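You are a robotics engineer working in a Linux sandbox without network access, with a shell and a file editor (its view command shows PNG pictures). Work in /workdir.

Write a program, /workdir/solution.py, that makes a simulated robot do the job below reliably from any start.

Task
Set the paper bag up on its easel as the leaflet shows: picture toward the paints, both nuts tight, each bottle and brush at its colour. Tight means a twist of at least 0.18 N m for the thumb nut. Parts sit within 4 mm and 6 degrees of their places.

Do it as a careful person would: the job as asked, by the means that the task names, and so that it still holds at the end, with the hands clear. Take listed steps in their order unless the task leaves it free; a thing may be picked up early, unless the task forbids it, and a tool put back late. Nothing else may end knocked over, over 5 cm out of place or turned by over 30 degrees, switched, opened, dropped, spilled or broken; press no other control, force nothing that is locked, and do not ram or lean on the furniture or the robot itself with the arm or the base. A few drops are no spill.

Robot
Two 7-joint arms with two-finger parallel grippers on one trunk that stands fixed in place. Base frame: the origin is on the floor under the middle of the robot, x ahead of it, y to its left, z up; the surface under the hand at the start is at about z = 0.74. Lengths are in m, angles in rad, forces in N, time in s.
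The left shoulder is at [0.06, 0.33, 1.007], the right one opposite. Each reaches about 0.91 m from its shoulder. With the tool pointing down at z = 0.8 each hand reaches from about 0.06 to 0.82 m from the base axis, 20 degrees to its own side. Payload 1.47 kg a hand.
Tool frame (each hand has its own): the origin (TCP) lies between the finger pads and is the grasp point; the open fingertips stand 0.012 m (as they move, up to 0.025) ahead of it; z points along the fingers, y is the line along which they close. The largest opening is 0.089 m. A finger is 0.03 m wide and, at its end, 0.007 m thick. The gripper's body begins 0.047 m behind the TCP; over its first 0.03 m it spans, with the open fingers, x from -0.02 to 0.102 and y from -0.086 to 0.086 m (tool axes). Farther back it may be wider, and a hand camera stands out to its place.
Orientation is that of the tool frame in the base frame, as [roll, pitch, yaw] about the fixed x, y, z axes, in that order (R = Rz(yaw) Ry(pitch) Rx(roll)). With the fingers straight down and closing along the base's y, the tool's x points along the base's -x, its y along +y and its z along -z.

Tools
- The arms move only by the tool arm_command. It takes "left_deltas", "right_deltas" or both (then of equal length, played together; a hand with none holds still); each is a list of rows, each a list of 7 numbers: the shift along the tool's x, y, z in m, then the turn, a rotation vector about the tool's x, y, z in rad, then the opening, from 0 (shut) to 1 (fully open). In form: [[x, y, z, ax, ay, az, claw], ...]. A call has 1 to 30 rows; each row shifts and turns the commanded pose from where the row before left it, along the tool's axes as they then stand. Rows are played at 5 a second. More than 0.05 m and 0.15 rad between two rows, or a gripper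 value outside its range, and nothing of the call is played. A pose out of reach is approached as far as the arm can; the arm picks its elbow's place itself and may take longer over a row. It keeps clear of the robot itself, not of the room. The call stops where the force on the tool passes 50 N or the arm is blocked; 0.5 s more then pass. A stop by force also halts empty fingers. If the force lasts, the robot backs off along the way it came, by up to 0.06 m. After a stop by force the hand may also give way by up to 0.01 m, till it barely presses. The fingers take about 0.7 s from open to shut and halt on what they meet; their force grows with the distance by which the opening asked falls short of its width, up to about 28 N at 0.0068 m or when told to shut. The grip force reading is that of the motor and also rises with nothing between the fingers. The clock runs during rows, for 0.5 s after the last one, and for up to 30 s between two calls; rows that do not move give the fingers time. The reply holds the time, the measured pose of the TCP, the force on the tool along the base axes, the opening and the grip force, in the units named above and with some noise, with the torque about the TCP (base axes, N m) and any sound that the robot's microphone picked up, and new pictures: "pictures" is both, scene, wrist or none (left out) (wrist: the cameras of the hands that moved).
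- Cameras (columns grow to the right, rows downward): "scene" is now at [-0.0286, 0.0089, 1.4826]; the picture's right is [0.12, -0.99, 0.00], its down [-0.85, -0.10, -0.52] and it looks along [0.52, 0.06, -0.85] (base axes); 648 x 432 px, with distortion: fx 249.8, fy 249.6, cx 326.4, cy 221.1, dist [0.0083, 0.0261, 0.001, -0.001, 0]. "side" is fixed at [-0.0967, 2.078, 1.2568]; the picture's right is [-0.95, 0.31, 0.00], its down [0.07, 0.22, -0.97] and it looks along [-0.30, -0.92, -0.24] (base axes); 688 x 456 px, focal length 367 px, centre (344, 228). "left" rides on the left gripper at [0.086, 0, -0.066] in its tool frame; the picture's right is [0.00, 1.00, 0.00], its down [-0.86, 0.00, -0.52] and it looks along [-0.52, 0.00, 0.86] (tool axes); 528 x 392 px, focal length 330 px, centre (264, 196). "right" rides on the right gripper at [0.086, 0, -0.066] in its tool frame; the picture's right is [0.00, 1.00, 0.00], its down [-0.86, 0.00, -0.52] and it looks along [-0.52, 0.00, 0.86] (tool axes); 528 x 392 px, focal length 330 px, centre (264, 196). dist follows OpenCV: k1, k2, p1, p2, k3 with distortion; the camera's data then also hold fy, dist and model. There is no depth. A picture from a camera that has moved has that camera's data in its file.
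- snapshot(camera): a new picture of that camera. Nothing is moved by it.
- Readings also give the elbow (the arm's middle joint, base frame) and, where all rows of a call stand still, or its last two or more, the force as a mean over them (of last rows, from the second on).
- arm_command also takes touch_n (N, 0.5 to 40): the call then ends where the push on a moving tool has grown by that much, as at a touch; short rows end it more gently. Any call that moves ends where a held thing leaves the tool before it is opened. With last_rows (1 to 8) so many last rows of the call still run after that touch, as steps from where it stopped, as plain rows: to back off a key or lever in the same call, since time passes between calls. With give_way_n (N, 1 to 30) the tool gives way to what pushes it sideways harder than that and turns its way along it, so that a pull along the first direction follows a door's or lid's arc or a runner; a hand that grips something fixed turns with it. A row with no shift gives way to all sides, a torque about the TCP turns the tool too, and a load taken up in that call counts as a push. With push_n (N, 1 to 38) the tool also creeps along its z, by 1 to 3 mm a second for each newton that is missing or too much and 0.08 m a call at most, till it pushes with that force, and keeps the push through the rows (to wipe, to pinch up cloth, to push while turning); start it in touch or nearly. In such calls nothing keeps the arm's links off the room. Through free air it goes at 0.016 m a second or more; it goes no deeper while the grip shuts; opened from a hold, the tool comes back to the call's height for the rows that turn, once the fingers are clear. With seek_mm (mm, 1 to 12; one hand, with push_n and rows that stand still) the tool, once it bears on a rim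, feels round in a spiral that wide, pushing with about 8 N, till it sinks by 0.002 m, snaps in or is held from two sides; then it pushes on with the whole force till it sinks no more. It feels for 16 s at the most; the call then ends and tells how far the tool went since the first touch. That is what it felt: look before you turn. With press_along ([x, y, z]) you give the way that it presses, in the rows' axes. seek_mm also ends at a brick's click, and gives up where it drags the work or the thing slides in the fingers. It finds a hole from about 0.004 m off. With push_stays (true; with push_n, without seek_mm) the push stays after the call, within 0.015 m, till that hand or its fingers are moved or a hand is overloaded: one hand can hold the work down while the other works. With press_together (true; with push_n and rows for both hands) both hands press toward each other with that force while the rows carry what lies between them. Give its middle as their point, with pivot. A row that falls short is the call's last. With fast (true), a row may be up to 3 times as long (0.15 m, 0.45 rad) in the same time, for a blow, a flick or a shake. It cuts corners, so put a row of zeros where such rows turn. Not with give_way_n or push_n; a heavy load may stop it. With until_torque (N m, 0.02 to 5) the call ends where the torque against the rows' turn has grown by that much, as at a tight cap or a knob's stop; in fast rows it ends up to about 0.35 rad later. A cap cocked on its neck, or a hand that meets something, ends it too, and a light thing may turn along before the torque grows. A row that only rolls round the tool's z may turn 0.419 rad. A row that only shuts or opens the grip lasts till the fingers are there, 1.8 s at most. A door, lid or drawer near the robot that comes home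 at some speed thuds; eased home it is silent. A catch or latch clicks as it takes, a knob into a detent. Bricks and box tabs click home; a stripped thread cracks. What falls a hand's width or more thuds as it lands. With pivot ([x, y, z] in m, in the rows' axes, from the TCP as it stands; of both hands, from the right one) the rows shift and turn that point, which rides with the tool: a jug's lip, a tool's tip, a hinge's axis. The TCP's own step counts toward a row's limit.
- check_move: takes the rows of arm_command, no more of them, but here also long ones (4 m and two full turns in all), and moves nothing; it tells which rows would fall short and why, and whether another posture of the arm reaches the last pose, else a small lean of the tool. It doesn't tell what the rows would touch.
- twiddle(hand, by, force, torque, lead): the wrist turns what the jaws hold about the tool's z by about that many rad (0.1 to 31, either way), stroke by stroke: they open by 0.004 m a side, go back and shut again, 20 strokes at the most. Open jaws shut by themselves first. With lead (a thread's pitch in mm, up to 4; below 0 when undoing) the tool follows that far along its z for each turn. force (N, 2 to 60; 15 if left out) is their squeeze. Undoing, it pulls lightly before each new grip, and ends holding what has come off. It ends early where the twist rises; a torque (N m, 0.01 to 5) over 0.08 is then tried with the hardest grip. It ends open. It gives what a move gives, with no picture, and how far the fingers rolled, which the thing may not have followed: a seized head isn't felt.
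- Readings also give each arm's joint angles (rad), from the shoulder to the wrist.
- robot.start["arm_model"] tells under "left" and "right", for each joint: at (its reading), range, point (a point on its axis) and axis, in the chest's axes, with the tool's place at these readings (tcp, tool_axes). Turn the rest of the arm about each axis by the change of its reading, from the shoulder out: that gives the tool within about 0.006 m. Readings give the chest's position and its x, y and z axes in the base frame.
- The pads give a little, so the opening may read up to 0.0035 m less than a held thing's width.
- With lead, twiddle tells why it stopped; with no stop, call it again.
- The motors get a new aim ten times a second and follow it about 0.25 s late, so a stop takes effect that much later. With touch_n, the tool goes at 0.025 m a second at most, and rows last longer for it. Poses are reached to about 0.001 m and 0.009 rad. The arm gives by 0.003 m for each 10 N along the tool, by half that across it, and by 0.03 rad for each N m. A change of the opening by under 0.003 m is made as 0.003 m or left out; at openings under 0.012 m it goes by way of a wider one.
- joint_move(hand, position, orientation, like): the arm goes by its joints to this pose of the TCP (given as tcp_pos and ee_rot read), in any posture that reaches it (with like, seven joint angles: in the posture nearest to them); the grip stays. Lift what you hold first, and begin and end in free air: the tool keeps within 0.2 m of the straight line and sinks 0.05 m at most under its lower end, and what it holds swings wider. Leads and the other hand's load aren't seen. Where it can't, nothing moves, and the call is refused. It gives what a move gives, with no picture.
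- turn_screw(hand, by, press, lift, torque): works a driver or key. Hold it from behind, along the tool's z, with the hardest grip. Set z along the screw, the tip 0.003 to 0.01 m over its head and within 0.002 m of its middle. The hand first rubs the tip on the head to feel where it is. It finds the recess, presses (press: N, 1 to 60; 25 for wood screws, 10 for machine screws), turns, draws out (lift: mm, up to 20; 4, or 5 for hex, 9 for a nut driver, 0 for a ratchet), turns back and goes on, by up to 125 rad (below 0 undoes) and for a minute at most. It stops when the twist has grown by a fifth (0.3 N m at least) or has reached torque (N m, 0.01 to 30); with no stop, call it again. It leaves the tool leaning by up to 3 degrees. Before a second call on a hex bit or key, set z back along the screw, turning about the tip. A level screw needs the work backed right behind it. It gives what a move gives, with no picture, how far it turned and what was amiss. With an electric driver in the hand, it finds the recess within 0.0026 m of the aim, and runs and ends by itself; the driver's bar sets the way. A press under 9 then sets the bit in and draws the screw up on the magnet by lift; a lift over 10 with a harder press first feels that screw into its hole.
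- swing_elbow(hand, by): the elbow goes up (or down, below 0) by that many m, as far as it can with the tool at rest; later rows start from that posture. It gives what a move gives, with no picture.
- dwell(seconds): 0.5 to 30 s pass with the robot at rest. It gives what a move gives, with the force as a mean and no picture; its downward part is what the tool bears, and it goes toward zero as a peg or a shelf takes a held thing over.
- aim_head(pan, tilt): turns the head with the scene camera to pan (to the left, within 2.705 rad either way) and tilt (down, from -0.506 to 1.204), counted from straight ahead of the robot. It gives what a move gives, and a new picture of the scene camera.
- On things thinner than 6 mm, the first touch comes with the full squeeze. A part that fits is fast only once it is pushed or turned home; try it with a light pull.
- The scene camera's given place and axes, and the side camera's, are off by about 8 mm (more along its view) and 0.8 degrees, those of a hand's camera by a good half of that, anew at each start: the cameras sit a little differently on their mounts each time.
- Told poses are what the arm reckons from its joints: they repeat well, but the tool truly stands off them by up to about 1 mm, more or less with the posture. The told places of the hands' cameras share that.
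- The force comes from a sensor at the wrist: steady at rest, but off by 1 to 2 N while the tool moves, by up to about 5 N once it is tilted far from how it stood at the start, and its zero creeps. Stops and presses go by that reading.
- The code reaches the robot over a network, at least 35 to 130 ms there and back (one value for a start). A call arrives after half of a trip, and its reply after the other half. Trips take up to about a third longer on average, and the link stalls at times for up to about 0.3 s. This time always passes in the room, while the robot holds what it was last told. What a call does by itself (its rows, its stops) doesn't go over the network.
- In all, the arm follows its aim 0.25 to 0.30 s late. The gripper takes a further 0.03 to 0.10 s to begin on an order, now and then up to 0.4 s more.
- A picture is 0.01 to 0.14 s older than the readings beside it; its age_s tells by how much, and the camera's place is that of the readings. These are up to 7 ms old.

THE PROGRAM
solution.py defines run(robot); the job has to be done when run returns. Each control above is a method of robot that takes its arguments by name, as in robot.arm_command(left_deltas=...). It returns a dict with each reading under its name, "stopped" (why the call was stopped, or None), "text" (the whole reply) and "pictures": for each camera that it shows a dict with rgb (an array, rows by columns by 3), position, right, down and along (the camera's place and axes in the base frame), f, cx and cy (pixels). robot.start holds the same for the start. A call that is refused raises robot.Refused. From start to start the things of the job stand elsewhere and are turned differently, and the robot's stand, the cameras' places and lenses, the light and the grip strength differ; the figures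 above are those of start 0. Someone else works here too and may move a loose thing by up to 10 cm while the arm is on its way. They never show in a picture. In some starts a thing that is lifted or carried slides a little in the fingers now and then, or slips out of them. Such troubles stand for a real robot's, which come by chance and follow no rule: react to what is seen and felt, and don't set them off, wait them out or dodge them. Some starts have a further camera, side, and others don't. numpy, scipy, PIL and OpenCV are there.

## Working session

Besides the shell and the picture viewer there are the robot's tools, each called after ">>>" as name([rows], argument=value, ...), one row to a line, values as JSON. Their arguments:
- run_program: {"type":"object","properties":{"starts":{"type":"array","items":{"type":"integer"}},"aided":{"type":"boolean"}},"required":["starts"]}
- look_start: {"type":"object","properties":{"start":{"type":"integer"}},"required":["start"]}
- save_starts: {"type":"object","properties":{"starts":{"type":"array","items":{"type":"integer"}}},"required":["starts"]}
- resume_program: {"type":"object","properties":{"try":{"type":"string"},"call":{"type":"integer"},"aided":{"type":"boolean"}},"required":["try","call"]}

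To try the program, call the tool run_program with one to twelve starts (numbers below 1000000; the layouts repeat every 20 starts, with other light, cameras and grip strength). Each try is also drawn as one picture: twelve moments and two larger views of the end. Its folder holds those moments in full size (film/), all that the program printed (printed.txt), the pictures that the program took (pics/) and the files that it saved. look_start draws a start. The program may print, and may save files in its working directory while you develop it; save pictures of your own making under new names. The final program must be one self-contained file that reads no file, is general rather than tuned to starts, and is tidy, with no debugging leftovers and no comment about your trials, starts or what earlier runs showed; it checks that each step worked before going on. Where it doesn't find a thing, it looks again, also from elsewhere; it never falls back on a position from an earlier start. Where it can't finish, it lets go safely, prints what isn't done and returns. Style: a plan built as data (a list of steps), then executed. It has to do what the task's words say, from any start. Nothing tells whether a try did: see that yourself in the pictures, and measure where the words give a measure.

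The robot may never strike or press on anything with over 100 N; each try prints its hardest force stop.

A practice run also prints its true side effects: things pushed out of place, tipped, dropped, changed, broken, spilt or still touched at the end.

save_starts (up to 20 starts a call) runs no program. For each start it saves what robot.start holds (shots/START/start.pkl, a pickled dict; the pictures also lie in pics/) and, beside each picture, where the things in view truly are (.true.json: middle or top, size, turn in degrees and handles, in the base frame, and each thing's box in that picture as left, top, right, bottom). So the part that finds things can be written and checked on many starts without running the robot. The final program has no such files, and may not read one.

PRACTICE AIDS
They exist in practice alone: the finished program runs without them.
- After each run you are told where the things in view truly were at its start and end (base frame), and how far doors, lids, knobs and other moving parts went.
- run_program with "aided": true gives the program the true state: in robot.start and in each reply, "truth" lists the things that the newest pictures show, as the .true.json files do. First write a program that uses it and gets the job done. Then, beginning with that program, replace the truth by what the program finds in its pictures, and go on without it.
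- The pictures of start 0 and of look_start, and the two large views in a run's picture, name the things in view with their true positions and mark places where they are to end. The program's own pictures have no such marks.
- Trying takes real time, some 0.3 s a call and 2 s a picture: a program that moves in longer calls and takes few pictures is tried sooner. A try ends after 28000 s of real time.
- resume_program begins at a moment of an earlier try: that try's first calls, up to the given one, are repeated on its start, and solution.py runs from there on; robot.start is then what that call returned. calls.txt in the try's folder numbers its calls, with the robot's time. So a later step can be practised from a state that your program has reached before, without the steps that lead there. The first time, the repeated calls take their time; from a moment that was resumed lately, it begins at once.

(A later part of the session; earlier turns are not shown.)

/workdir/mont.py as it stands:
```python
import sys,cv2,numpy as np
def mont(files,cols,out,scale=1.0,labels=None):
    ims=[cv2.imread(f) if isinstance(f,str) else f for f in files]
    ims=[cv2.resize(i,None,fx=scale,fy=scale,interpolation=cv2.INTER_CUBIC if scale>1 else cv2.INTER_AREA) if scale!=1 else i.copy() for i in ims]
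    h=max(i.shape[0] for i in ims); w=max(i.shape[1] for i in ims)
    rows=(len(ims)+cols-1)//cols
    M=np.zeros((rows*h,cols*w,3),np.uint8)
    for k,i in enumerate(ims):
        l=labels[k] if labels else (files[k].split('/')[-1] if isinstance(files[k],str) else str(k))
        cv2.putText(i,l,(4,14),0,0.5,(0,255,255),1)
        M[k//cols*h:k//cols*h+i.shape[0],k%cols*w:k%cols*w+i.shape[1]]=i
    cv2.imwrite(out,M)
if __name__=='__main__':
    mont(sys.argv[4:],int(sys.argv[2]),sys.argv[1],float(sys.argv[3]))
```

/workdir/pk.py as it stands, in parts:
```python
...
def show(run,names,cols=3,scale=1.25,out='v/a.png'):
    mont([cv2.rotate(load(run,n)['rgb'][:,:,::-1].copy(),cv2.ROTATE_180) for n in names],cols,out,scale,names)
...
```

View /workdir/v/a.png

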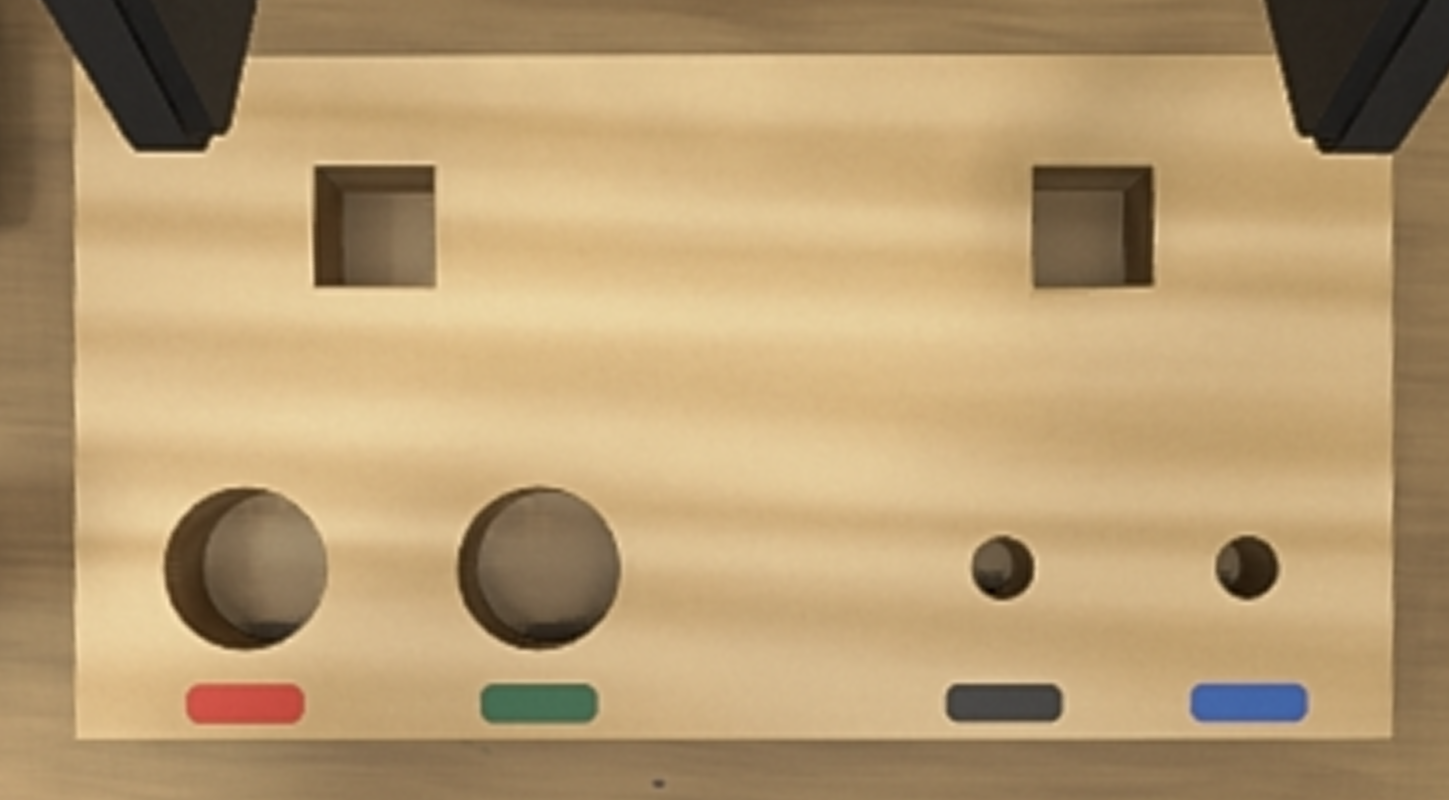

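View /workdir/v/b.png

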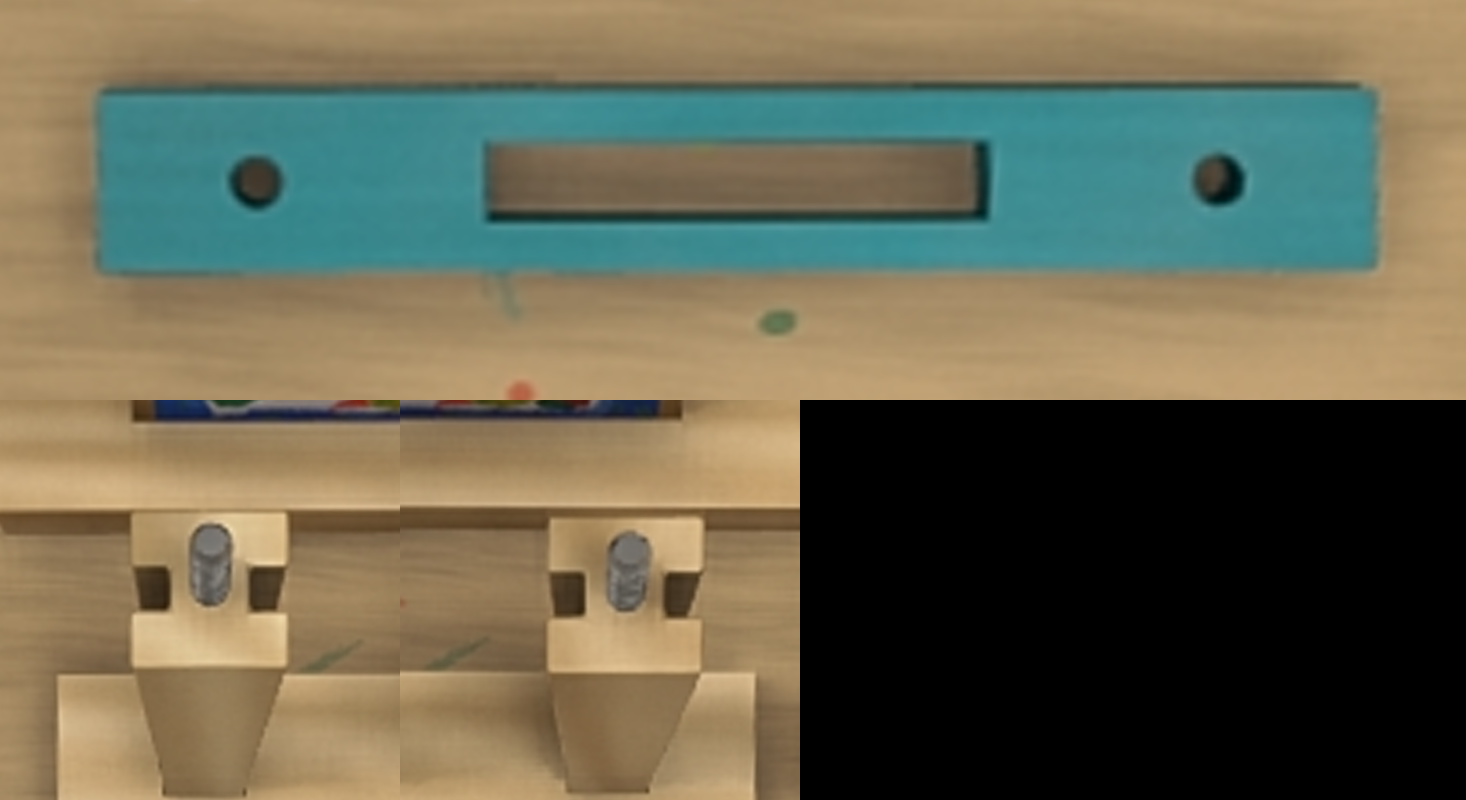

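```bash
cd /workdir; cat > dev/lib1.py <<'E'
import numpy as np, cv2, pickle
from scipy.spatial.transform import Rotation as Rot
np.set_printoptions(suppress=True,linewidth=200,precision=4)
A=np.array
DOWN=A([[-1.,0,0],[0,1,0],[0,0,-1]])
CAMP=A([0.086,0,-0.066]); _a=np.arctan2(0.5175,0.8557)
CAMR=A([[0,1,0],[-np.cos(_a),0,-np.sin(_a)],[-np.sin(_a),0,np.cos(_a)]]).T
def rz(a): return Rot.from_euler('z',a,degrees=True).as_matrix()
def ry(a): return Rot.from_euler('y',a,degrees=True).as_matrix()
def rx(a): return Rot.from_euler('x',a,degrees=True).as_matrix()
def tool(yaw=0,pitch=0): return rz(yaw)@ry(-pitch)@DOWN
def rv(R): return Rot.from_matrix(R).as_rotvec()
def tr(r,name): return [(t['name'],t['centre'],t.get('yaw'),t.get('tilt')) for t in r.get('truth',[]) if name in t['name']]
class Arm:
    def __init__(s,robot,side,r=None):
        s.robot=robot; s.side=side; s.read(r or robot.start); s.claw=min(1,s.opening/0.089); s.cp,s.cR=s.p,s.R
    def read(s,r):
        s.r=r; s.p=A(r[s.side+'_tcp_pos'],float); s.R=Rot.from_euler('xyz',r[s.side+'_ee_rot']).as_matrix()
        s.opening=r[s.side+'_opening']; s.f=A(r[s.side+'_wrist_force']); s.t=A(r[s.side+'_ft_torque']); s.q=A(r[s.side+'_joint angles']); s.ff=r[s.side+'_finger_force']
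    def rows(s,way,step=0.04,turn=0.13):
        p,R=s.cp,s.cR; rows=[]
        for (p1,R1) in way:
            p1=A(p1,float); R1=R if R1 is None else R1
            w=rv(R.T@R1)
            n=max(1,int(np.ceil(max(np.linalg.norm(p1-p)/step,np.linalg.norm(w)/turn))))
            d=(p1-p)/n; dR=Rot.from_rotvec(w/n).as_matrix()
            for i in range(n):
                rows.append([*map(float,R.T@d),*map(float,w/n),s.claw]); R=R@dR
            p=p1
        return rows
    def play(s,rows,**k):
        for i in range(0,len(rows),30):
            r=s.robot.arm_command(**{s.side+'_deltas':rows[i:i+30]},**k); s.read(r)
            for w in rows[i:i+30]:
                s.cp=s.cp+s.cR@A(w[:3]); s.cR=s.cR@Rot.from_rotvec(w[3:6]).as_matrix()
            if r['stopped'] or 'push_n' in k: print('STOPPED',r['stopped']); s.cp,s.cR=s.p,s.R; break
        return r
    def rep(s,what,p,R):
        print(s.side[0],what,np.round(p,4),'err',np.round((s.p-p)*1e3,1),np.round(np.degrees(rv(s.R@R.T)),2),'f',s.f,'t',s.t,'o',s.opening,'q',np.round(s.q,2))
    def go(s,p,R=None,claw=None,step=0.04,turn=0.13,**k):
        if claw is not None: s.claw=claw
        R=s.cR if R is None else R; p=A(p,float)
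        r=s.play(s.rows([(p,R)],step,turn),**k); s.rep('go',p,R)
        return r
    def settle(s,p,R,n=3,gain=1.0):
        p=A(p,float)
        for i in range(n):
            e=p-s.p; w=rv(R@s.R.T)
            if np.linalg.norm(e)<0.0003 and np.linalg.norm(w)<0.002: break
            s.play(s.rows([(s.cp+gain*e,Rot.from_rotvec(gain*w).as_matrix()@s.cR)])); s.rep('settle',p,R)
    def grip(s,w,n=1):
        s.claw=float(np.clip(w/0.089,0,1)); r=s.play([[0,0,0,0,0,0,s.claw]]*n); print(s.side,'grip',w,'->',s.opening,s.ff,'f',s.f,'t',s.t,'p',s.p); return r
    def look(s,target,dist,yaw=0,pitch=0,name=None):
        R=tool(yaw,pitch); c=A(target)-dist*(R@CAMR[:,2]); p=c-R@CAMP
        s.go(p,R); return s.snap(name)
    def snap(s,name=None):
        r=s.robot.snapshot(camera=s.side)
        if name: pickle.dump(dict(r,p=s.p,R=s.R,q=s.q,opening=s.opening),open(name+'.pkl','wb'))
        return r
    def check(s,way):
        r=s.robot.check_move(**{s.side+'_deltas':s.rows(way,9,9)}); print('CHECK',{k:v for k,v in r.items() if k not in('truth','pictures')}); return r
E
cat > dev/e3.py <<'E'
def run(robot):
    L=Arm(robot,'left'); R=Arm(robot,'right')
    B=A([0.528,-0.004,0])
    R.go([0.35,-0.45,1.1],tool())
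    L.check([([0.5,0.2,1.05],tool())])
    L.check([([0.5,0.2,1.05],tool(-90)),([0.5,0.2,1.05],tool(-170))])
    L.check([([0.5,0.2,1.05],tool(90)),([0.5,0.2,1.05],tool(180)),([0.5,0.2,1.05],tool(270))])
    L.check([([x,0.33,0.96],tool(90)) for x in np.arange(0.70,0.80,0.01)])
    L.check([([x,0.33,1.13],tool(90)) for x in np.arange(0.62,0.72,0.01)])
    L.go([0.5,0.1,1.05],tool())
    L.settle([0.5,0.1,1.05],tool(),5)
    for d in ([1,0,0],[0,1,0],[-1,0,0],[0,-1,0]):
        for i in range(5):
            L.go(L.cp+0.0004*A(d))
    U=B+[-0.035,0.235,0]
    L.go(U+[0,0,1.02],tool(),claw=0.6)
    L.settle(U+[0,0,1.02],tool())
    L.snap('pre')
    L.go(U+[0,0,0.935],tool(),step=0.02)
    L.settle(U+[0,0,0.935],tool())
    L.snap('atgrasp')
    L.grip(0)
    L.snap('gripped')
    L.go(U+[0,0,1.02],tool(),step=0.01)
    L.snap('lifted')
    S=B+[0.035,-0.0735,0]
    L.go(S+[0,0,1.02],tool())
    L.go(S+[0,0,0.967],tool())
    L.settle(S+[0,0,0.967],tool())
    r=L.snap('hover'); print(tr(r,'upright'))
    R.look(S+[0,0,0.79],0.16,40,30,'foot')
    r=L.go(L.cp-[0,0,0.035],step=0.002,touch_n=4); print(r['text'])
    r=L.snap('down'); print(tr(r,'upright'),tr(r,'base'))
    R.snap('foot2')
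E
cat dev/lib1.py dev/e3.py > solution.py
```

```text
(no output)
```

>>> run_program(starts=[16], aided=true)

```text
start 16: the program ran to its end; ended at 49 s after 56 calls; force stops 0; side effects: easel upright1 is still touched; picture: runs/004_start16/film.png
truly, at the start (base frame, m): grooved upright middle [0.493, 0.321, 0.859], turned -90.0 degrees; grooved upright middle [0.493, 0.231, 0.859], turned -90.0 degrees; half painted gift bag middle [0.6, 0.276, 0.86], turned -90.0 degrees; slotted bar middle [0.403, 0.276, 0.754], turned -90.0 degrees; barn red craft bottle middle [0.484, -0.267, 0.799], turned 159.0 degrees; pine craft bottle middle [0.475, -0.197, 0.799], turned 61.0 degrees; black mop brush middle [0.598, -0.319, 0.828], turned -90.0 degrees; blue mop brush middle [0.598, -0.239, 0.828], turned -90.0 degrees; thumb nut middle [0.421, -0.203, 0.756], turned -143.0 degrees; thumb nut middle [0.336, -0.361, 0.752], turned -105.0 degrees; easel work board middle [0.508, -0.004, 0.755], turned -90.0 degrees; easel base middle [0.528, -0.004, 0.764], turned -90.0 degrees; bag easel leaflet middle [0.787, -0.151, 0.873], turned -90.0 degrees
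truly, at the end (base frame, m): grooved upright middle [0.493, 0.321, 0.859], turned -90.0 degrees; grooved upright middle [0.563, -0.077, 0.865], turned -90.0 degrees; half painted gift bag middle [0.6, 0.276, 0.86], turned -90.0 degrees; slotted bar middle [0.403, 0.276, 0.754], turned -90.0 degrees; barn red craft bottle middle [0.484, -0.267, 0.799], turned 159.0 degrees; pine craft bottle middle [0.475, -0.197, 0.799], turned 61.0 degrees; black mop brush middle [0.598, -0.319, 0.828], turned -90.0 degrees; blue mop brush middle [0.598, -0.239, 0.828], turned -90.0 degrees; thumb nut middle [0.421, -0.203, 0.756], turned -143.0 degrees; thumb nut middle [0.336, -0.361, 0.752], turned -105.0 degrees; easel base middle [0.528, -0.004, 0.764], turned -90.0 degrees; easel work board middle [0.508, -0.004, 0.755], turned -90.0 degrees; bag easel leaflet middle [0.787, -0.151, 0.873], turned -90.0 degrees
0.02 -0.02  0.  ] o 0.024 q [ 1.07  0.81 -0.84  0.89  0.57  1.63 -2.69]
l go [ 0.563  -0.0775  0.967 ] err [-0.8 -0.7  0.1] [-0.09  0.06 -0.02] f [ 0.   0.  -0.3] t [0.01 0.   0.  ] o 0.024 q [ 1.14  0.8  -0.83  1.1   0.56  1.46 -2.72]
l settle [ 0.563  -0.0775  0.967 ] err [-0.2  0.2 -0.5] [-0.03  0.06 -0.02] f [-0.2 -0.1 -0.8] t [ 0.02 -0.03  0.01] o 0.024 q [ 1.14  0.8  -0.83  1.1   0.56  1.46 -2.72]
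l settle [ 0.563  -0.0775  0.967 ] err [-0.   0.4  0.2] [-0.03  0.06 -0.02] f [-0.3 -0.2 -0.7] t [ 0.03 -0.03  0.01] o 0.024 q [ 1.14  0.8  -0.83  1.09  0.56  1.46 -2.72]
l settle [ 0.563  -0.0775  0.967 ] err [-0.4 -0.8  0.1] [-0.03  0.06 -0.02] f [-0.2  0.1 -0.7] t [ 0.   -0.02  0.  ] o 0.024 q [ 1.14  0.8  -0.82  1.09  0.56  1.46 -2.72]
[('grooved upright', [0.493, 0.321, 0.859], -90.0, 0), ('grooved upright', [0.563, -0.078, 0.891], -90.0, 0)]
r go [ 0.538  -0.0985  0.853 ] err [ 1.4 -0.8 -0.2] [-0.   -0.03  0.07] f [-1.1 -0.6 -0.1] t [ 0.08 -0.15 -0.03] o 0.0888 q [ 2.18 -0.82 -1.79  2.28 -1.43  0.51 -2.48]
STOPPED stopped in row 17 (left hand): the force on the tool changed by as much as was asked; the commanded pose now lies on the row's line, as far along as the tool got
l go [ 0.564  -0.0774  0.9322] err [-1.  -0.5  9.1] [-0.19 -0.23 -0.1 ] f [-0.1  0.   0.1] t [-0.01 -0.02  0.01] o 0.024 q [ 1.18  0.81 -0.84  1.17  0.58  1.39 -2.74]
time: 49.0
left_tcp_pos: [0.563, -0.0779, 0.9413]
left_ee_rot: [-3.141, 0.007, 3.141]
left_wrist_force: [-0.1, 0.0, 0.1]
left_ft_torque: [-0.01, -0.02, 0.01]
left_opening: 0.024
left_finger_force: 27.4
left_joint angles: [1.176, 0.812, -0.845, 1.171, 0.581, 1.389, -2.74]
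left_elbow: [0.1871, 0.127, 1.184]
right_tcp_pos: [0.5393, -0.0997, 0.8537]
right_ee_rot: [3.142, 0.524, -2.442]
right_wrist_force: [-0.7, -0.6, 0.0]
right_ft_torque: [0.07, -0.09, -0.01]
right_opening: 0.0888
right_finger_force: 0.0
right_joint angles: [2.18, -0.824, -1.787, 2.279, -1.428, 0.51, -2.484]
right_elbow: [0.2288, -0.483, 1.1982]
left joints allow a turn about the tool's z of: [0.349, -0.175]
chest position: [0.0001, -0.0, 1.007]
chest axes: [[1.0, 0.0, 0.0], [0.0, 1.0, 0.0], [0.0, 0.0, 1.0]]
head pan, tilt: [-0.01, 0.906]
stopped in row 17 (left hand): the force on the tool changed by as much as was asked; the commanded pose now lies on the row's line, as far along as the tool got
[('grooved upright', [0.493, 0.321, 0.859], -90.0, 0), ('grooved upright', [0.563, -0.077, 0.865], -90.0, 0)] [('easel base', [0.528, -0.004, 0.764], -90.0, 0)]
```

```bash
cd /workdir; cut -c1-900 runs/004_start16/printed.txt | head -52;  python3 -c "
from pk import *
show('004_start16',['pre','atgrasp','gripped','hover','foot','foot2'])
"
```

```text
r go [ 0.35 -0.45  1.1 ] err [-0.1 -0.3  0. ] [ 0.09 -0.11  0.09] f [-0.1 -0.2  0.3] t [ 0.03 -0.01  0.01] o 0.0888 q [ 1.03 -1.03 -0.75  2.1  -0.65  1.85 -2.78]
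CHECK {'stopped': None, 'text': 'every row is in reach', 'every row is in reach': ''}
CHECK {'stopped': None, 'text': 'left hand would fall short: row 1, 2 (row 1: joint 7 at its end (1 is at the shoulder); short by 0.019 m and 0.332 rad; another posture of the arm reaches the last pose)', 'left hand would fall short': 'row 1, 2 (row 1: joint 7 at its end (1 is at the shoulder); short by 0.019 m and 0.332 rad; another posture of the arm reaches the last pose)'}
CHECK {'stopped': None, 'text': 'every row is in reach', 'every row is in reach': ''}
CHECK {'stopped': None, 'text': 'left hand would fall short: row 7, 8, 9, 10, 11 (row 7: the arm is stretched; short by 0.007 m and 0.0 rad; no clear posture reaches the last pose from here; it does with the tool turned by [0.0, -0.524, 0.0] rad about the base axes)', 'left hand would fall short': 'row 7, 8, 9, 10, 11 (row 7: the arm is stretched; short by 0.007 m and 0.0 rad; no clear posture reaches the last pose from here; it does with the tool turned by [0.0, -0.524, 0.0] rad about the base axes)'}
CHECK {'stopped': None, 'text': 'left hand would fall short: row 7, 8, 9, 10 (row 7: the arm is stretched; short by 0.011 m and 0.0 rad; no clear posture reaches the last pose from here; it does with the tool turned by [0.0, -0.524, 0.0] rad about the base axes)', 'left hand would fall short': 'row 7, 8, 9, 10 (row 7: the arm is stretched; short by 0.011 m and 0.0 rad; no clear posture reaches the last pose from here; it does with the tool turned by [0.0, -0.524, 0.0] rad about the base axes)'}
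l go [0.5  0.1  1.05] err [0.3 0.5 0.5] [-0.09  0.   -0.02] f [-0.2  0.1  0. ] t [-0.02 -0.04  0.  ] o 0.0888 q [ 1.49  0.12 -1.07  1.73  0.1   1.36 -2.74]
l settle [0.5  0.1  1.05] err [-0.1 -0.7 -0.8] [-0.09  0.   -0.02] f [0.  0.1 0.2] t [-0.01  0.    0.  ] o 0.0888 q [ 1.49  0.12 -1.07  1.74  0.1   1.35 -2.74]
l settle [0.5  0.1  1.05] err [0.  0.7 0.2] [-0.09  0.   -0.02] f [-0.2  0.2  0.1] t [-0.02 -0.02  0.  ] o 0.0888 q [ 1.49  0.11 -1.07  1.74  0.1   1.35 -2.74]
l settle [0.5  0.1  1.05] err [ 0.  -0.2  0. ] [ 0.44 -0.   -0.03] f [-0.2 -0.1  0. ] t [ 0.01 -0.03  0.  ] o 0.0888 q [ 1.49  0.12 -1.07  1.73  0.1   1.36 -2.74]
l settle [0.5  0.1  1.05] err [ 0.1 -0.1  0.2] [-0.09 -0.    0.02] f [ 0.   0.2 -0.1] t [-0.02 -0.01  0.  ] o 0.0888 q [ 1.49  0.11 -1.07  1.73  0.1   1.35 -2.74]
l go [0.5002 0.0997 1.0501] err [-0.2  0.2 -0. ] [ 0.07 -0.   -0.08] f [-0.1  0.   0.1] t [ 0.   -0.01  0.  ] o 0.0888 q [ 1.49  0.12 -1.07  1.73  0.1   1.35 -2.74]
l go [0.5006 0.0997 1.0501] err [-0.6  0.2 -0. ] [ 0.07 -0.   -0.08] f [0.1 0.1 0.1] t [0.   0.01 0.  ] o 0.0888 q [ 1.49  0.12 -1.07  1.73  0.1   1.35 -2.74]
l go [0.501  0.0997 1.0501] err [ 0.  -0.2 -0. ] [ 0.07 -0.   -0.08] f [-0.2  0.  -0.1] t [ 0.   -0.03  0.  ] o 0.0888 q [ 1.49  0.12 -1.07  1.73  0.11  1.35 -2.74]
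l go [0.5014 0.0997 1.0501] err [-0.4 -0.2 -0. ] [ 0.07 -0.   -0.08] f [-0.3  0.1  0. ] t [-0.01 -0.04  0.  ] o 0.0888 q [ 1.49  0.12 -1.07  1.73  0.11  1.35 -2.74]
l go [0.5018 0.0997 1.0501] err [ 0.1 -0.1 -0.1] [ 0.07 -0.   -0.08] f [-0.2  0.1 -0.2] t [-0.02 -0.03  0.01] o 0.0888 q [ 1.48  0.13 -1.07  1.73  0.11  1.36 -2.75]
l go [0.5018 0.1001 1.0501] err [0.3 0.5 0.2] [ 0.07 -0.   -0.08] f [ 0.   0.  -0.1] t [ 0.   -0.01  0.01] o 0.0888 q [ 1.48  0.12 -1.07  1.73  0.11  1.35 -2.75]
l go [0.5018 0.1005 1.0501] err [ 0.2 -0.   0.1] [ 0.07 -0.   -0.08] f [-0.1  0.2 -0.1] t [-0.03 -0.01  0.01] o 0.0888 q [ 1.48  0.12 -1.07  1.73  0.11  1.35 -2.75]
l go [0.5018 0.1009 1.0501] err [ 0.2 -0.4  0.1] [ 0.07 -0.   -0.08] f [-0.1  0.  -0.1] t [ 0.   -0.01  0.01] o 0.0888 q [ 1.48  0.12 -1.07  1.73  0.11  1.35 -2.75]
l go [0.5018 0.1013 1.0501] err [ 0.4  0.3 -0. ] [ 0.07 -0.   -0.08] f [-0.1  0.   0.2] t [ 0.01 -0.01  0.01] o 0.0888 q [ 1.48  0.12 -1.07  1.73  0.11  1.35 -2.75]
l go [0.5018 0.1017 1.0501] err [ 0.3 -0.2 -0.1] [ 0.07 -0.   -0.08] f [-0.1  0.   0. ] t [ 0.01 -0.01  0.01] o 0.0888 q [ 1.48  0.12 -1.07  1.73  0.11  1.35 -2.75]
l go [0.5014 0.1017 1.0501] err [ 0.7 -0.2 -0.1] [ 0.07 -0.   -0.08] f [-0.2 -0.1  0.1] t [ 0.01 -0.02  0.01] o 0.0888 q [ 1.48  0.12 -1.07  1.73  0.11  1.35 -2.75]
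l go [0.501  0.1017 1.0501] err [-0.2 -0.2 -0. ] [ 0.07 -0.   -0.08] f [ 0.1 -0.1  0.2] t [0.01 0.01 0.01] o 0.0888 q [ 1.49  0.11 -1.07  1.73  0.1   1.35 -2.74]
l go [0.5006 0.1017 1.0501] err [ 0.2 -0.2 -0.1] [ 0.07 -0.   -0.08] f [0.1 0.  0. ] t [0.   0.01 0.01] o 0.0888 q [ 1.49  0.12 -1.07  1.73  0.1   1.35 -2.74]
l go [0.5002 0.1017 1.0501] err [-0.2 -0.  -0. ] [ 0.07 -0.   -0.08] f [0.  0.  0.1] t [0.01 0.01 0.01] o 0.0888 q [ 1.49  0.11 -1.07  1.74  0.1   1.35 -2.74]
l go [0.4998 0.1017 1.0501] err [0.5 0.2 0.2] [ 0.07 -0.   -0.08] f [0.1 0.1 0.2] t [-0.01  0.03  0.  ] o 0.0888 q [ 1.49  0.11 -1.07  1.74  0.1   1.35 -2.74]
l go [0.4998 0.1013 1.0501] err [0.4 0.6 0.2] [ 0.07 -0.   -0.08] f [-0.1  0.1  0.2] t [ 0.   -0.01  0.01] o 0.0888 q [ 1.49  0.11 -1.07  1.74  0.1   1.35 -2.74]
l go [0.4998 0.1009 1.0501] err [ 0.3 -0.   0.1] [ 0.07 -0.   -0.08] f [-0.1  0.   0.2] t [ 0.   -0.01  0.  ] o 0.0888 q [ 1.49  0.11 -1.07  1.74  0.1   1.35 -2.74]
l go [0.4998 0.1005 1.0501] err [0.3 0.4 0.1] [ 0.07 -0.   -0.08] f [0.  0.  0.3] t [0.   0.01 0.01] o 0.0888 q [ 1.49  0.11 -1.07  1.74  0.1   1.35 -2.74]
l go [0.4998 0.1001 1.0501] err [0.3 0.8 0.1] [ 0.07 -0.   -0.08] f [-0.1 -0.1  0.3] t [0.02 0.   0.  ] o 0.0888 q [ 1.49  0.11 -1.07  1.74  0.1   1.35 -2.74]
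l go [0.4998 0.0997 1.0501] err [0.3 0.3 0.3] [ 0.07 -0.   -0.08] f [0.  0.1 0.1] t [-0.02  0.    0.  ] o 0.0888 q [ 1.49  0.12 -1.06  1.73  0.1   1.35 -2.74]
l go [0.493 0.231 1.02 ] err [-0.3 -0.3 -0.5] [-0.09  0.   -0.09] f [ 0.  -0.2  0.1] t [ 0.02 -0.02  0.01] o 0.0528 q [ 1.42 -0.27 -1.08  2.01 -0.25  1.27 -2.72]
l settle [0.493 0.231 1.02 ] err [0.2 0.4 0.6] [-0.09 -0.    0.02] f [-0.2  0.1 -0.2] t [-0.02 -0.03  0.  ] o 0.0528 q [ 1.42 -0.27 -1.08  2.   -0.25  1.27 -2.72]
l settle [0.493 0.231 1.02 ] err [ 0.3  0.5 -0.6] [-0.09 -0.    0.02] f [0.  0.  0.1] t [0.01 0.01 0.01] o 0.0528 q [ 1.42 -0.27 -1.08  2.01 -0.25  1.27 -2.72]
l settle [0.493 0.231 1.02 ] err [-0.1 -0.9  0.6] [ 0.49 -0.   -0.03] f [0.  0.  0.1] t [0.01 0.   0.  ] o 0.0528 q [ 1.42 -0.26 -1.08  2.   -0.25  1.27 -2.71]
l go [0.493 0.231 0.935] err [-0.7  0.2  0.2] [-0.03  0.06 -0.02] f [-0.1  0.3  0.2] t [-0.04 -0.01  0.01] o 0.0528 q [ 1.45 -0.14 -1.19  2.19 -0.15  1.01 -2.8 ]
l settle [0.493 0.231 0.935] err [0.2 0.1 0.2] [-0.03  0.06 -0.02] f [-0.2  0.   0. ] t [ 0.   -0.04  0.01] o 0.0528 q [ 1.45 -0.13 -1.2   2.19 -0.14  1.01 -2.8 ]
l settle [0.493 0.231 0.935] err [ 0.4  0.  -0.8] [-0.03  0.06 -0.02] f [-0.1  0.   0. ] t [ 0.   -0.01  0.01] o 0.0528 q [ 1.46 -0.13 -1.2   2.19 -0.14  1.   -2.81]
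l settle [0.493 0.231 0.935] err [0.2 0.  0.2] [-0.03  0.06 -0.02] f [-0.1  0.   0. ] t [-0.01 -0.01  0.01] o 0.0528 q [ 1.45 -0.13 -1.2   2.19 -0.14  1.01 -2.8 ]
left grip 0 -> 0.024 27.3 f [-0.3  0.1 -0.1] t [ 0.01 -0.03  0.01] p [0.4932 0.231  0.9351]
l go [0.493 0.231 1.02 ] err [-0.4 -0.6  0.2] [-0.03  0.06 -0.02] f [-0.2 -0.1 -0.8] t [ 0.   -0.03  0.  ] o 0.024 q [ 1.42 -0.26 -1.08  2.   -0.24  1.27 -2.72]
l go [ 0.563  -0.0775  1.02  ] err [-0.6 -0.3 -0.4] [-0.09  0.17 -0.02] f [-0.1 -0.2 -0.7] t [ 0.02 -0.02  0.  ] o 0.024 q [ 1.07  0.81 -0.84  0.89  0.57  1.63 -2.69]
l go [ 0.563  -0.0775  0.967 ] err [-0.8 -0.7  0.1] [-0.09  0.06 -0.02] f [ 0.   0.  -0.3] t [0.01 0.   0.  ] o 0.024 q [ 1.14  0.8  -0.83  1.1   0.56  1.46 -2.72]
l settle [ 0.563  -0.0775  0.967 ] err [-0.2  0.2 -0.5] [-0.03  0.06 -0.02] f [-0.2 -0.1 -0.8] t [ 0.02 -0.03  0.01] o 0.024 q [ 1.14  0.8  -0.83  1.1   0.56  1.46 -2.72]
l settle [ 0.563  -0.0775  0.967 ] err [-0.   0.4  0.2] [-0.03  0.06 -0.02] f [-0.3 -0.2 -0.7] t [ 0.03 -0.03  0.01] o 0.024 q [ 1.14  0.8  -0.83  1.09  0.56  1.46 -2.72]
l settle [ 0.563  -0.0775  0.967 ] err [-0.4 -0.8  0.1] [-0.03  0.06 -0.02] f [-0.2  0.1 -0.7] t [ 0.   -0.02  0.  ] o 0.024 q [ 1.14  0.8  -0.82  1.09  0.56  1.46 -2.72]
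[('grooved upright', [0.493, 0.321, 0.859], -90.0, 0), ('grooved upright', [0.563, -0.078, 0.891], -90.0, 0)]
r go [ 0.538  -0.0985  0.853 ] err [ 1.4 -0.8 -0.2] [-0.   -0.03  0.07] f [-1.1 -0.6 -0.1] t [ 0.08 -0.15 -0.03] o 0.0888 q [ 2.18 -0.82 -1.79  2.28 -1.43  0.51 -2.48]
STOPPED stopped in row 17 (left hand): the force on the tool changed by as much as was asked; the commanded pose now lies on the row's line, as far along as the tool got
l go [ 0.564  -0.0774  0.9322] err [-1.  -0.5  9.1] [-0.19 -0.23 -0.1 ] f [-0.1  0.   0.1] t [-0.01 -0.02  0.01] o 0.024 q [ 1.18  0.81 -0.84  1.17  0.58  1.39 -2.74]
time: 49.0
left_tcp_pos: [0.563, -0.0779, 0.9413]
```

View /workdir/v/a.png

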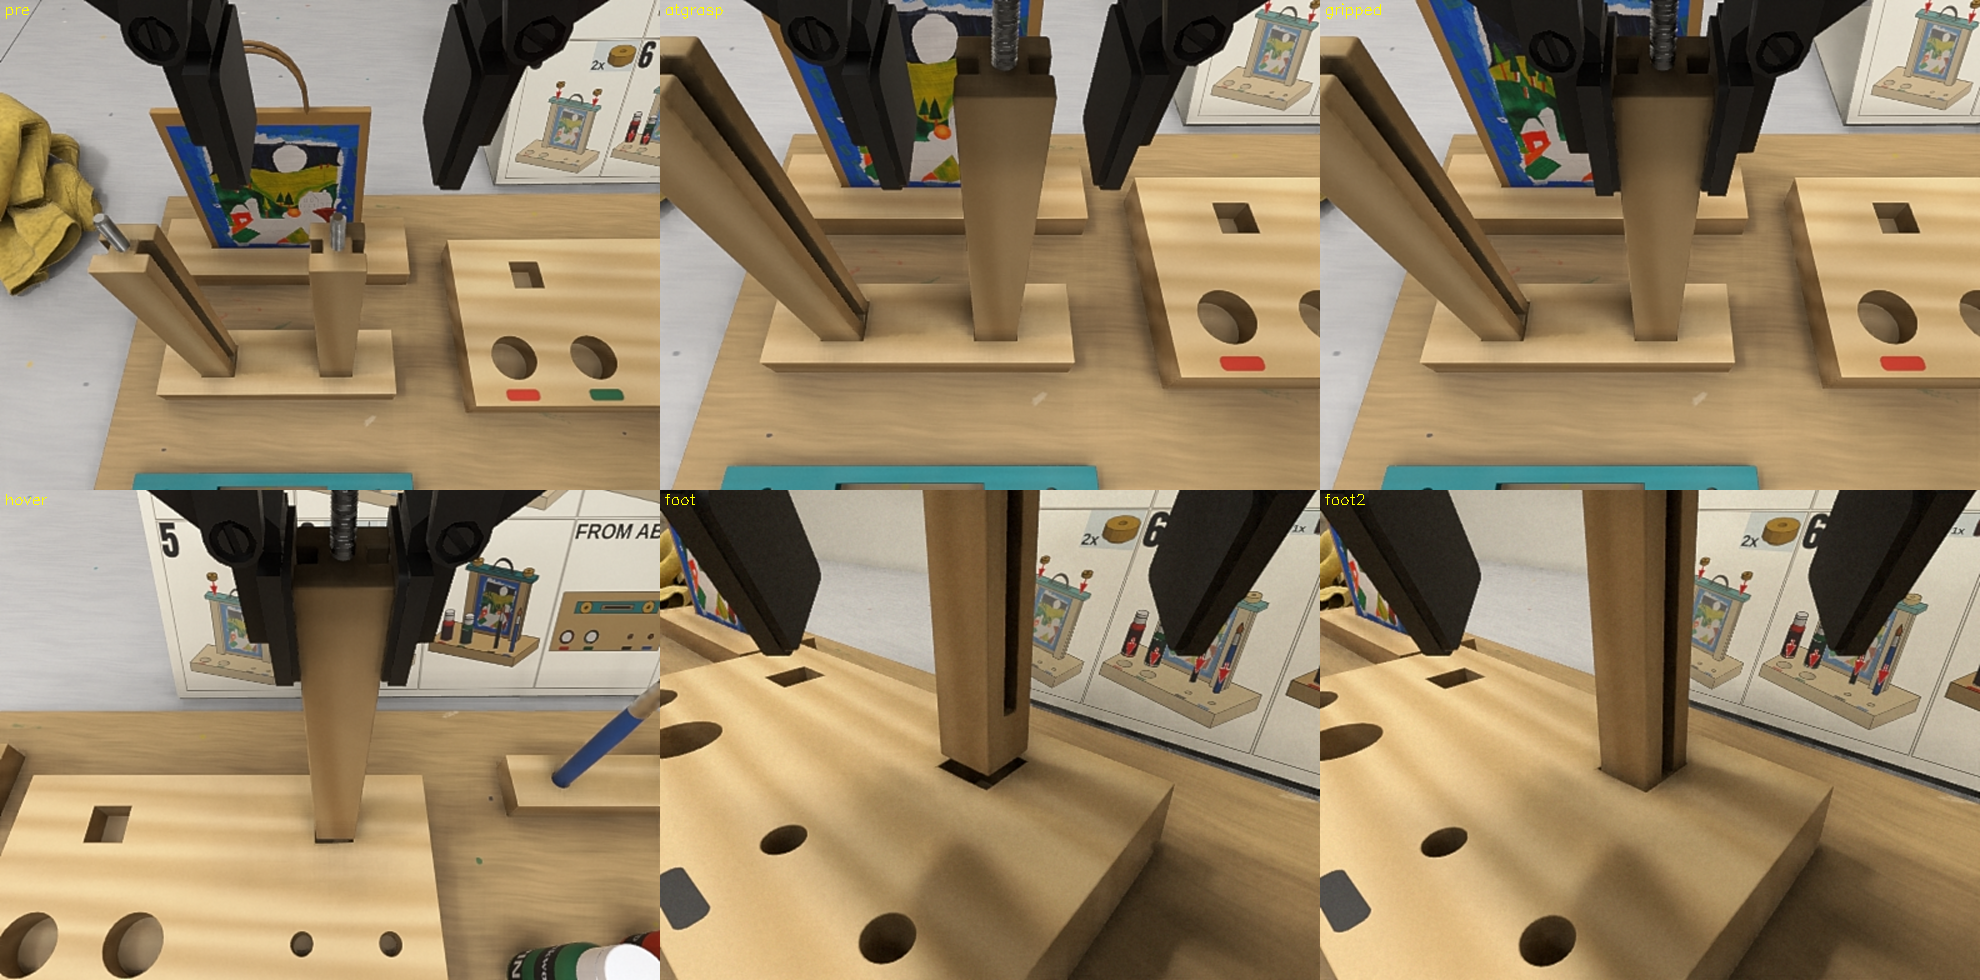

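```bash
cd /workdir; cat > dev/e4.py <<'E'
def run(robot):
    L=Arm(robot,'left'); R=Arm(robot,'right')
    B=A([0.528,-0.004,0])
    R.go([0.35,-0.45,1.1],tool())
    for k,(uy,sy) in enumerate(((0.235,-0.0735),(0.325,0.0735))):
        U=B+[-0.035,uy,0]
        L.go(U+[0,0,1.02],tool(),claw=0.6)
        L.go(U+[0,0,0.935],tool(),step=0.02)
        L.grip(0)
        L.go(U+[0,0,1.02],tool(),step=0.01)
        S=B+[0.035,sy,0]
        L.go(S+[0,0,1.02],tool())
        if k==0:
          for d in ([0,3],[0,2],[0,1.3],[0,-1.3],[0,-2],[3,0],[2,0],[1.3,0],[-1.3,0],[-2,0]):
            print('---- offset',d)
            o=A([*d,0])*1e-3
            L.go(S+o+[0,0,0.975],tool())
            L.go(S+o+[0,0,0.964],tool(),step=0.003)
            r=L.go(S+o+[0,0,0.950],step=0.001,touch_n=5)
        else:
            o=A([2,2,0])*1e-3
            L.go(S+o+[0,0,0.975],tool())
            L.go(S+o+[0,0,0.963],tool(),step=0.003)
            r=L.play([[0,0,0,0,0,0,0]]*3,push_n=10,seek_mm=4); print(r['text'].split('head pan')[1]); L.rep('seek',S+[0,0,0.941],tool())
            r=L.snap('seek'); print(tr(r,'upright'),tr(r,'base'))
        L.go(S+[0,0,0.975],tool())
        L.go(S+[0,0,0.965],tool(),step=0.003)
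        r=L.go(L.cp-[0,0,0.035],step=0.002,touch_n=4)
        L.grip(0.045)
        L.go(S+[0,0,1.05],tool())
        r=L.snap(f'rel{k}'); print(tr(r,'upright'),tr(r,'base'))
    G=B+[0.072,0.28,0]
    L.go(G+[-0.12,0,1.02],tool(),claw=1)
    L.look(G+[0,0,0.87],0.25,0,45,'bagfront')
    L.go(G+[-0.12,0,1.05],tool())
    L.go(G+[0,0,1.05],tool(90),claw=0.4)
    L.snap('bagabove')
    L.go(G+[0,0,0.925],tool(90),step=0.01,touch_n=3)
    L.snap('bagat')
    L.grip(0)
    L.snap('baggrip')
    L.go(G+[0,0,1.125],tool(90),step=0.01)
    S=B+[0.035,0,0]
    L.go(S+[0,0,1.125],tool(90))
    r=L.snap('baghover'); print(tr(r,'bag'))
    R.go([0.35,-0.25,1.1],tool())
    R.look(S+[0,0,1.0],0.33,20,45,'bagheld')
    L.go(S+[0,0,0.94],tool(90),step=0.004,touch_n=3)
    r=L.snap('bagin'); print(tr(r,'bag'))
    R.snap('bagin2')
E
cat dev/lib1.py dev/e4.py > solution.py
```

```text
(no output)
```

>>> run_program(starts=[16], aided=true)

```text
start 16: the program ran to its end; ended at 150 s after 77 calls; force stops 0; side effects: easel bag is still touched; picture: runs/005_start16/film.png
truly, at the start (base frame, m): grooved upright middle [0.493, 0.321, 0.859], turned -90.0 degrees; grooved upright middle [0.493, 0.231, 0.859], turned -90.0 degrees; half painted gift bag middle [0.6, 0.276, 0.86], turned -90.0 degrees; slotted bar middle [0.403, 0.276, 0.754], turned -90.0 degrees; barn red craft bottle middle [0.484, -0.267, 0.799], turned 159.0 degrees; pine craft bottle middle [0.475, -0.197, 0.799], turned 61.0 degrees; black mop brush middle [0.598, -0.319, 0.828], turned -90.0 degrees; blue mop brush middle [0.598, -0.239, 0.828], turned -90.0 degrees; thumb nut middle [0.421, -0.203, 0.756], turned -143.0 degrees; thumb nut middle [0.336, -0.361, 0.752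], turned -105.0 degrees; easel work board middle [0.508, -0.004, 0.755], turned -90.0 degrees; easel base middle [0.528, -0.004, 0.764], turned -90.0 degrees; bag easel leaflet middle [0.787, -0.151, 0.873], turned -90.0 degrees
truly, at the end (base frame, m): grooved upright middle [0.646, 0.001, 0.773], turned -180.0 degrees; grooved upright middle [0.563, -0.077, 0.865], turned -90.0 degrees; half painted gift bag middle [0.563, -0.003, 0.886], turned -90.0 degrees; slotted bar middle [0.403, 0.276, 0.754], turned -90.0 degrees; barn red craft bottle middle [0.484, -0.267, 0.799], turned 159.0 degrees; pine craft bottle middle [0.475, -0.197, 0.799], turned 61.0 degrees; black mop brush middle [0.598, -0.319, 0.828], turned -90.0 degrees; blue mop brush middle [0.598, -0.239, 0.828], turned -90.0 degrees; thumb nut middle [0.421, -0.203, 0.756], turned -143.0 degrees; thumb nut middle [0.336, -0.361, 0.752], turned -106.0 degrees; easel base middle [0.528, -0.004, 0.764], turned -90.0 degrees; easel work board middle [0.508, -0.004, 0.755], turned -90.0 degrees; bag easel leaflet middle [0.787, -0.151, 0.873], turned -90.0 degrees
 0.0452 0.0 f [ 0.1 -0.1  0.2] t [0.01 0.02 0.  ] p [0.5621 0.0697 0.9621]
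l go [0.563  0.0695 1.05  ] err [-0.9  0.6  0. ] [-0.15  0.11  0.09] f [ 0.3 -0.3 -0.2] t [0.02 0.05 0.01] o 0.0452 q [ 1.12  0.42 -0.85  1.4   0.31  1.46 -2.86]
[('grooved upright', [0.637, -0.003, 0.776], -180.0, 102), ('grooved upright', [0.563, -0.077, 0.865], -90.0, 0)] [('easel base', [0.528, -0.004, 0.764], -90.0, 0)]
l go [0.48  0.276 1.02 ] err [-0.6  1.3 -1.3] [-0.15  0.   -0.03] f [0.3 0.  0. ] t [ 0.01  0.06 -0.01] o 0.0888 q [ 1.2  -0.34 -0.94  2.08 -0.28  1.28 -2.78]
l go [0.4647 0.276  0.9439] err [-0.8  0.3 -0.5] [-0.15 -0.03 -0.18] f [ 0.5 -0.3  0.3] t [0.03 0.09 0.02] o 0.0888 q [ 0.53 -0.52 -0.56  2.79 -1.57  0.21 -1.75]
l go [0.48  0.276 1.05 ] err [-0.3  0.8  0. ] [-0.38  0.23  0.09] f [0.4 0.3 0.3] t [-0.02  0.06  0.  ] o 0.0888 q [ 1.15 -0.32 -0.89  2.   -0.25  1.36 -2.8 ]
l go [0.6   0.276 1.05 ] err [ 0.5  0.3 -0.7] [-0.23  0.32  0.1 ] f [ 0.4 -0.4  0.1] t [0.05 0.05 0.  ] o 0.036 q [ 0.92  0.38 -1.03  1.51  0.33  1.44 -1.69]
l go [0.6   0.276 0.925] err [-0.6  0.5 -0.7] [-0.23  0.32 -0.07] f [ 0.3 -0.3  0.3] t [0.04 0.03 0.  ] o 0.036 q [ 0.94  0.46 -0.98  1.79  0.42  1.13 -1.76]
left grip 0 -> 0.0048 26.0 f [ 0.4 -0.1  0.2] t [0.03 0.11 0.01] p [0.5995 0.2764 0.9244]
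l go [0.6   0.276 1.125] err [-0.3  0.4  0.1] [-0.23 -0.03 -0.24] f [ 0.3 -0.4  0. ] t [0.05 0.04 0.  ] o 0.0048 q [ 0.83  0.42 -1.03  1.23  0.36  1.68 -1.7 ]
l go [ 0.563 -0.004  1.125] err [0.2 1.  1.4] [-0.17  0.09 -0.07] f [ 0.3 -0.3 -0.2] t [0.04 0.06 0.  ] o 0.0048 q [ 0.89  0.71 -0.8   0.67  0.52  1.88 -1.17]
[('half painted gift bag', [0.563, -0.003, 1.062], -90.0, 0), ('bag easel leaflet', [0.787, -0.151, 0.873], -90.0, 0)]
r go [ 0.35 -0.25  1.1 ] err [-0.3 -0.9  0.1] [0.03 0.   0.09] f [-0.1 -0.1 -0.1] t [ 0.01 -0.02  0.01] o 0.0888 q [ 1.19 -0.78 -0.57  2.17 -0.39  1.65 -2.42]
r go [ 0.3629 -0.0768  1.0931] err [-0.3 -1.1 -0.1] [-0.13  0.16  0.25] f [-0.9 -0.9 -0.5] t [ 0.1  -0.15  0.04] o 0.0888 q [ 1.2  -0.83 -0.28  2.61 -0.88  0.82 -2.11]
STOPPED stopped in row 17 (left hand): the force on the tool changed by as much as was asked; the commanded pose now lies on the row's line, as far along as the tool got
l go [ 0.563 -0.004  0.94 ] err [ 0.2  0.8 10.4] [-0.17  0.09 -0.07] f [0.2 0.  0.3] t [0.04 0.01 0.01] o 0.0048 q [ 1.23  0.65 -0.9   1.44  0.52  1.31 -1.29]
[('half painted gift bag', [0.563, -0.003, 0.886], -90.0, 0), ('bag easel leaflet', [0.787, -0.151, 0.873], -90.0, 0)]
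```

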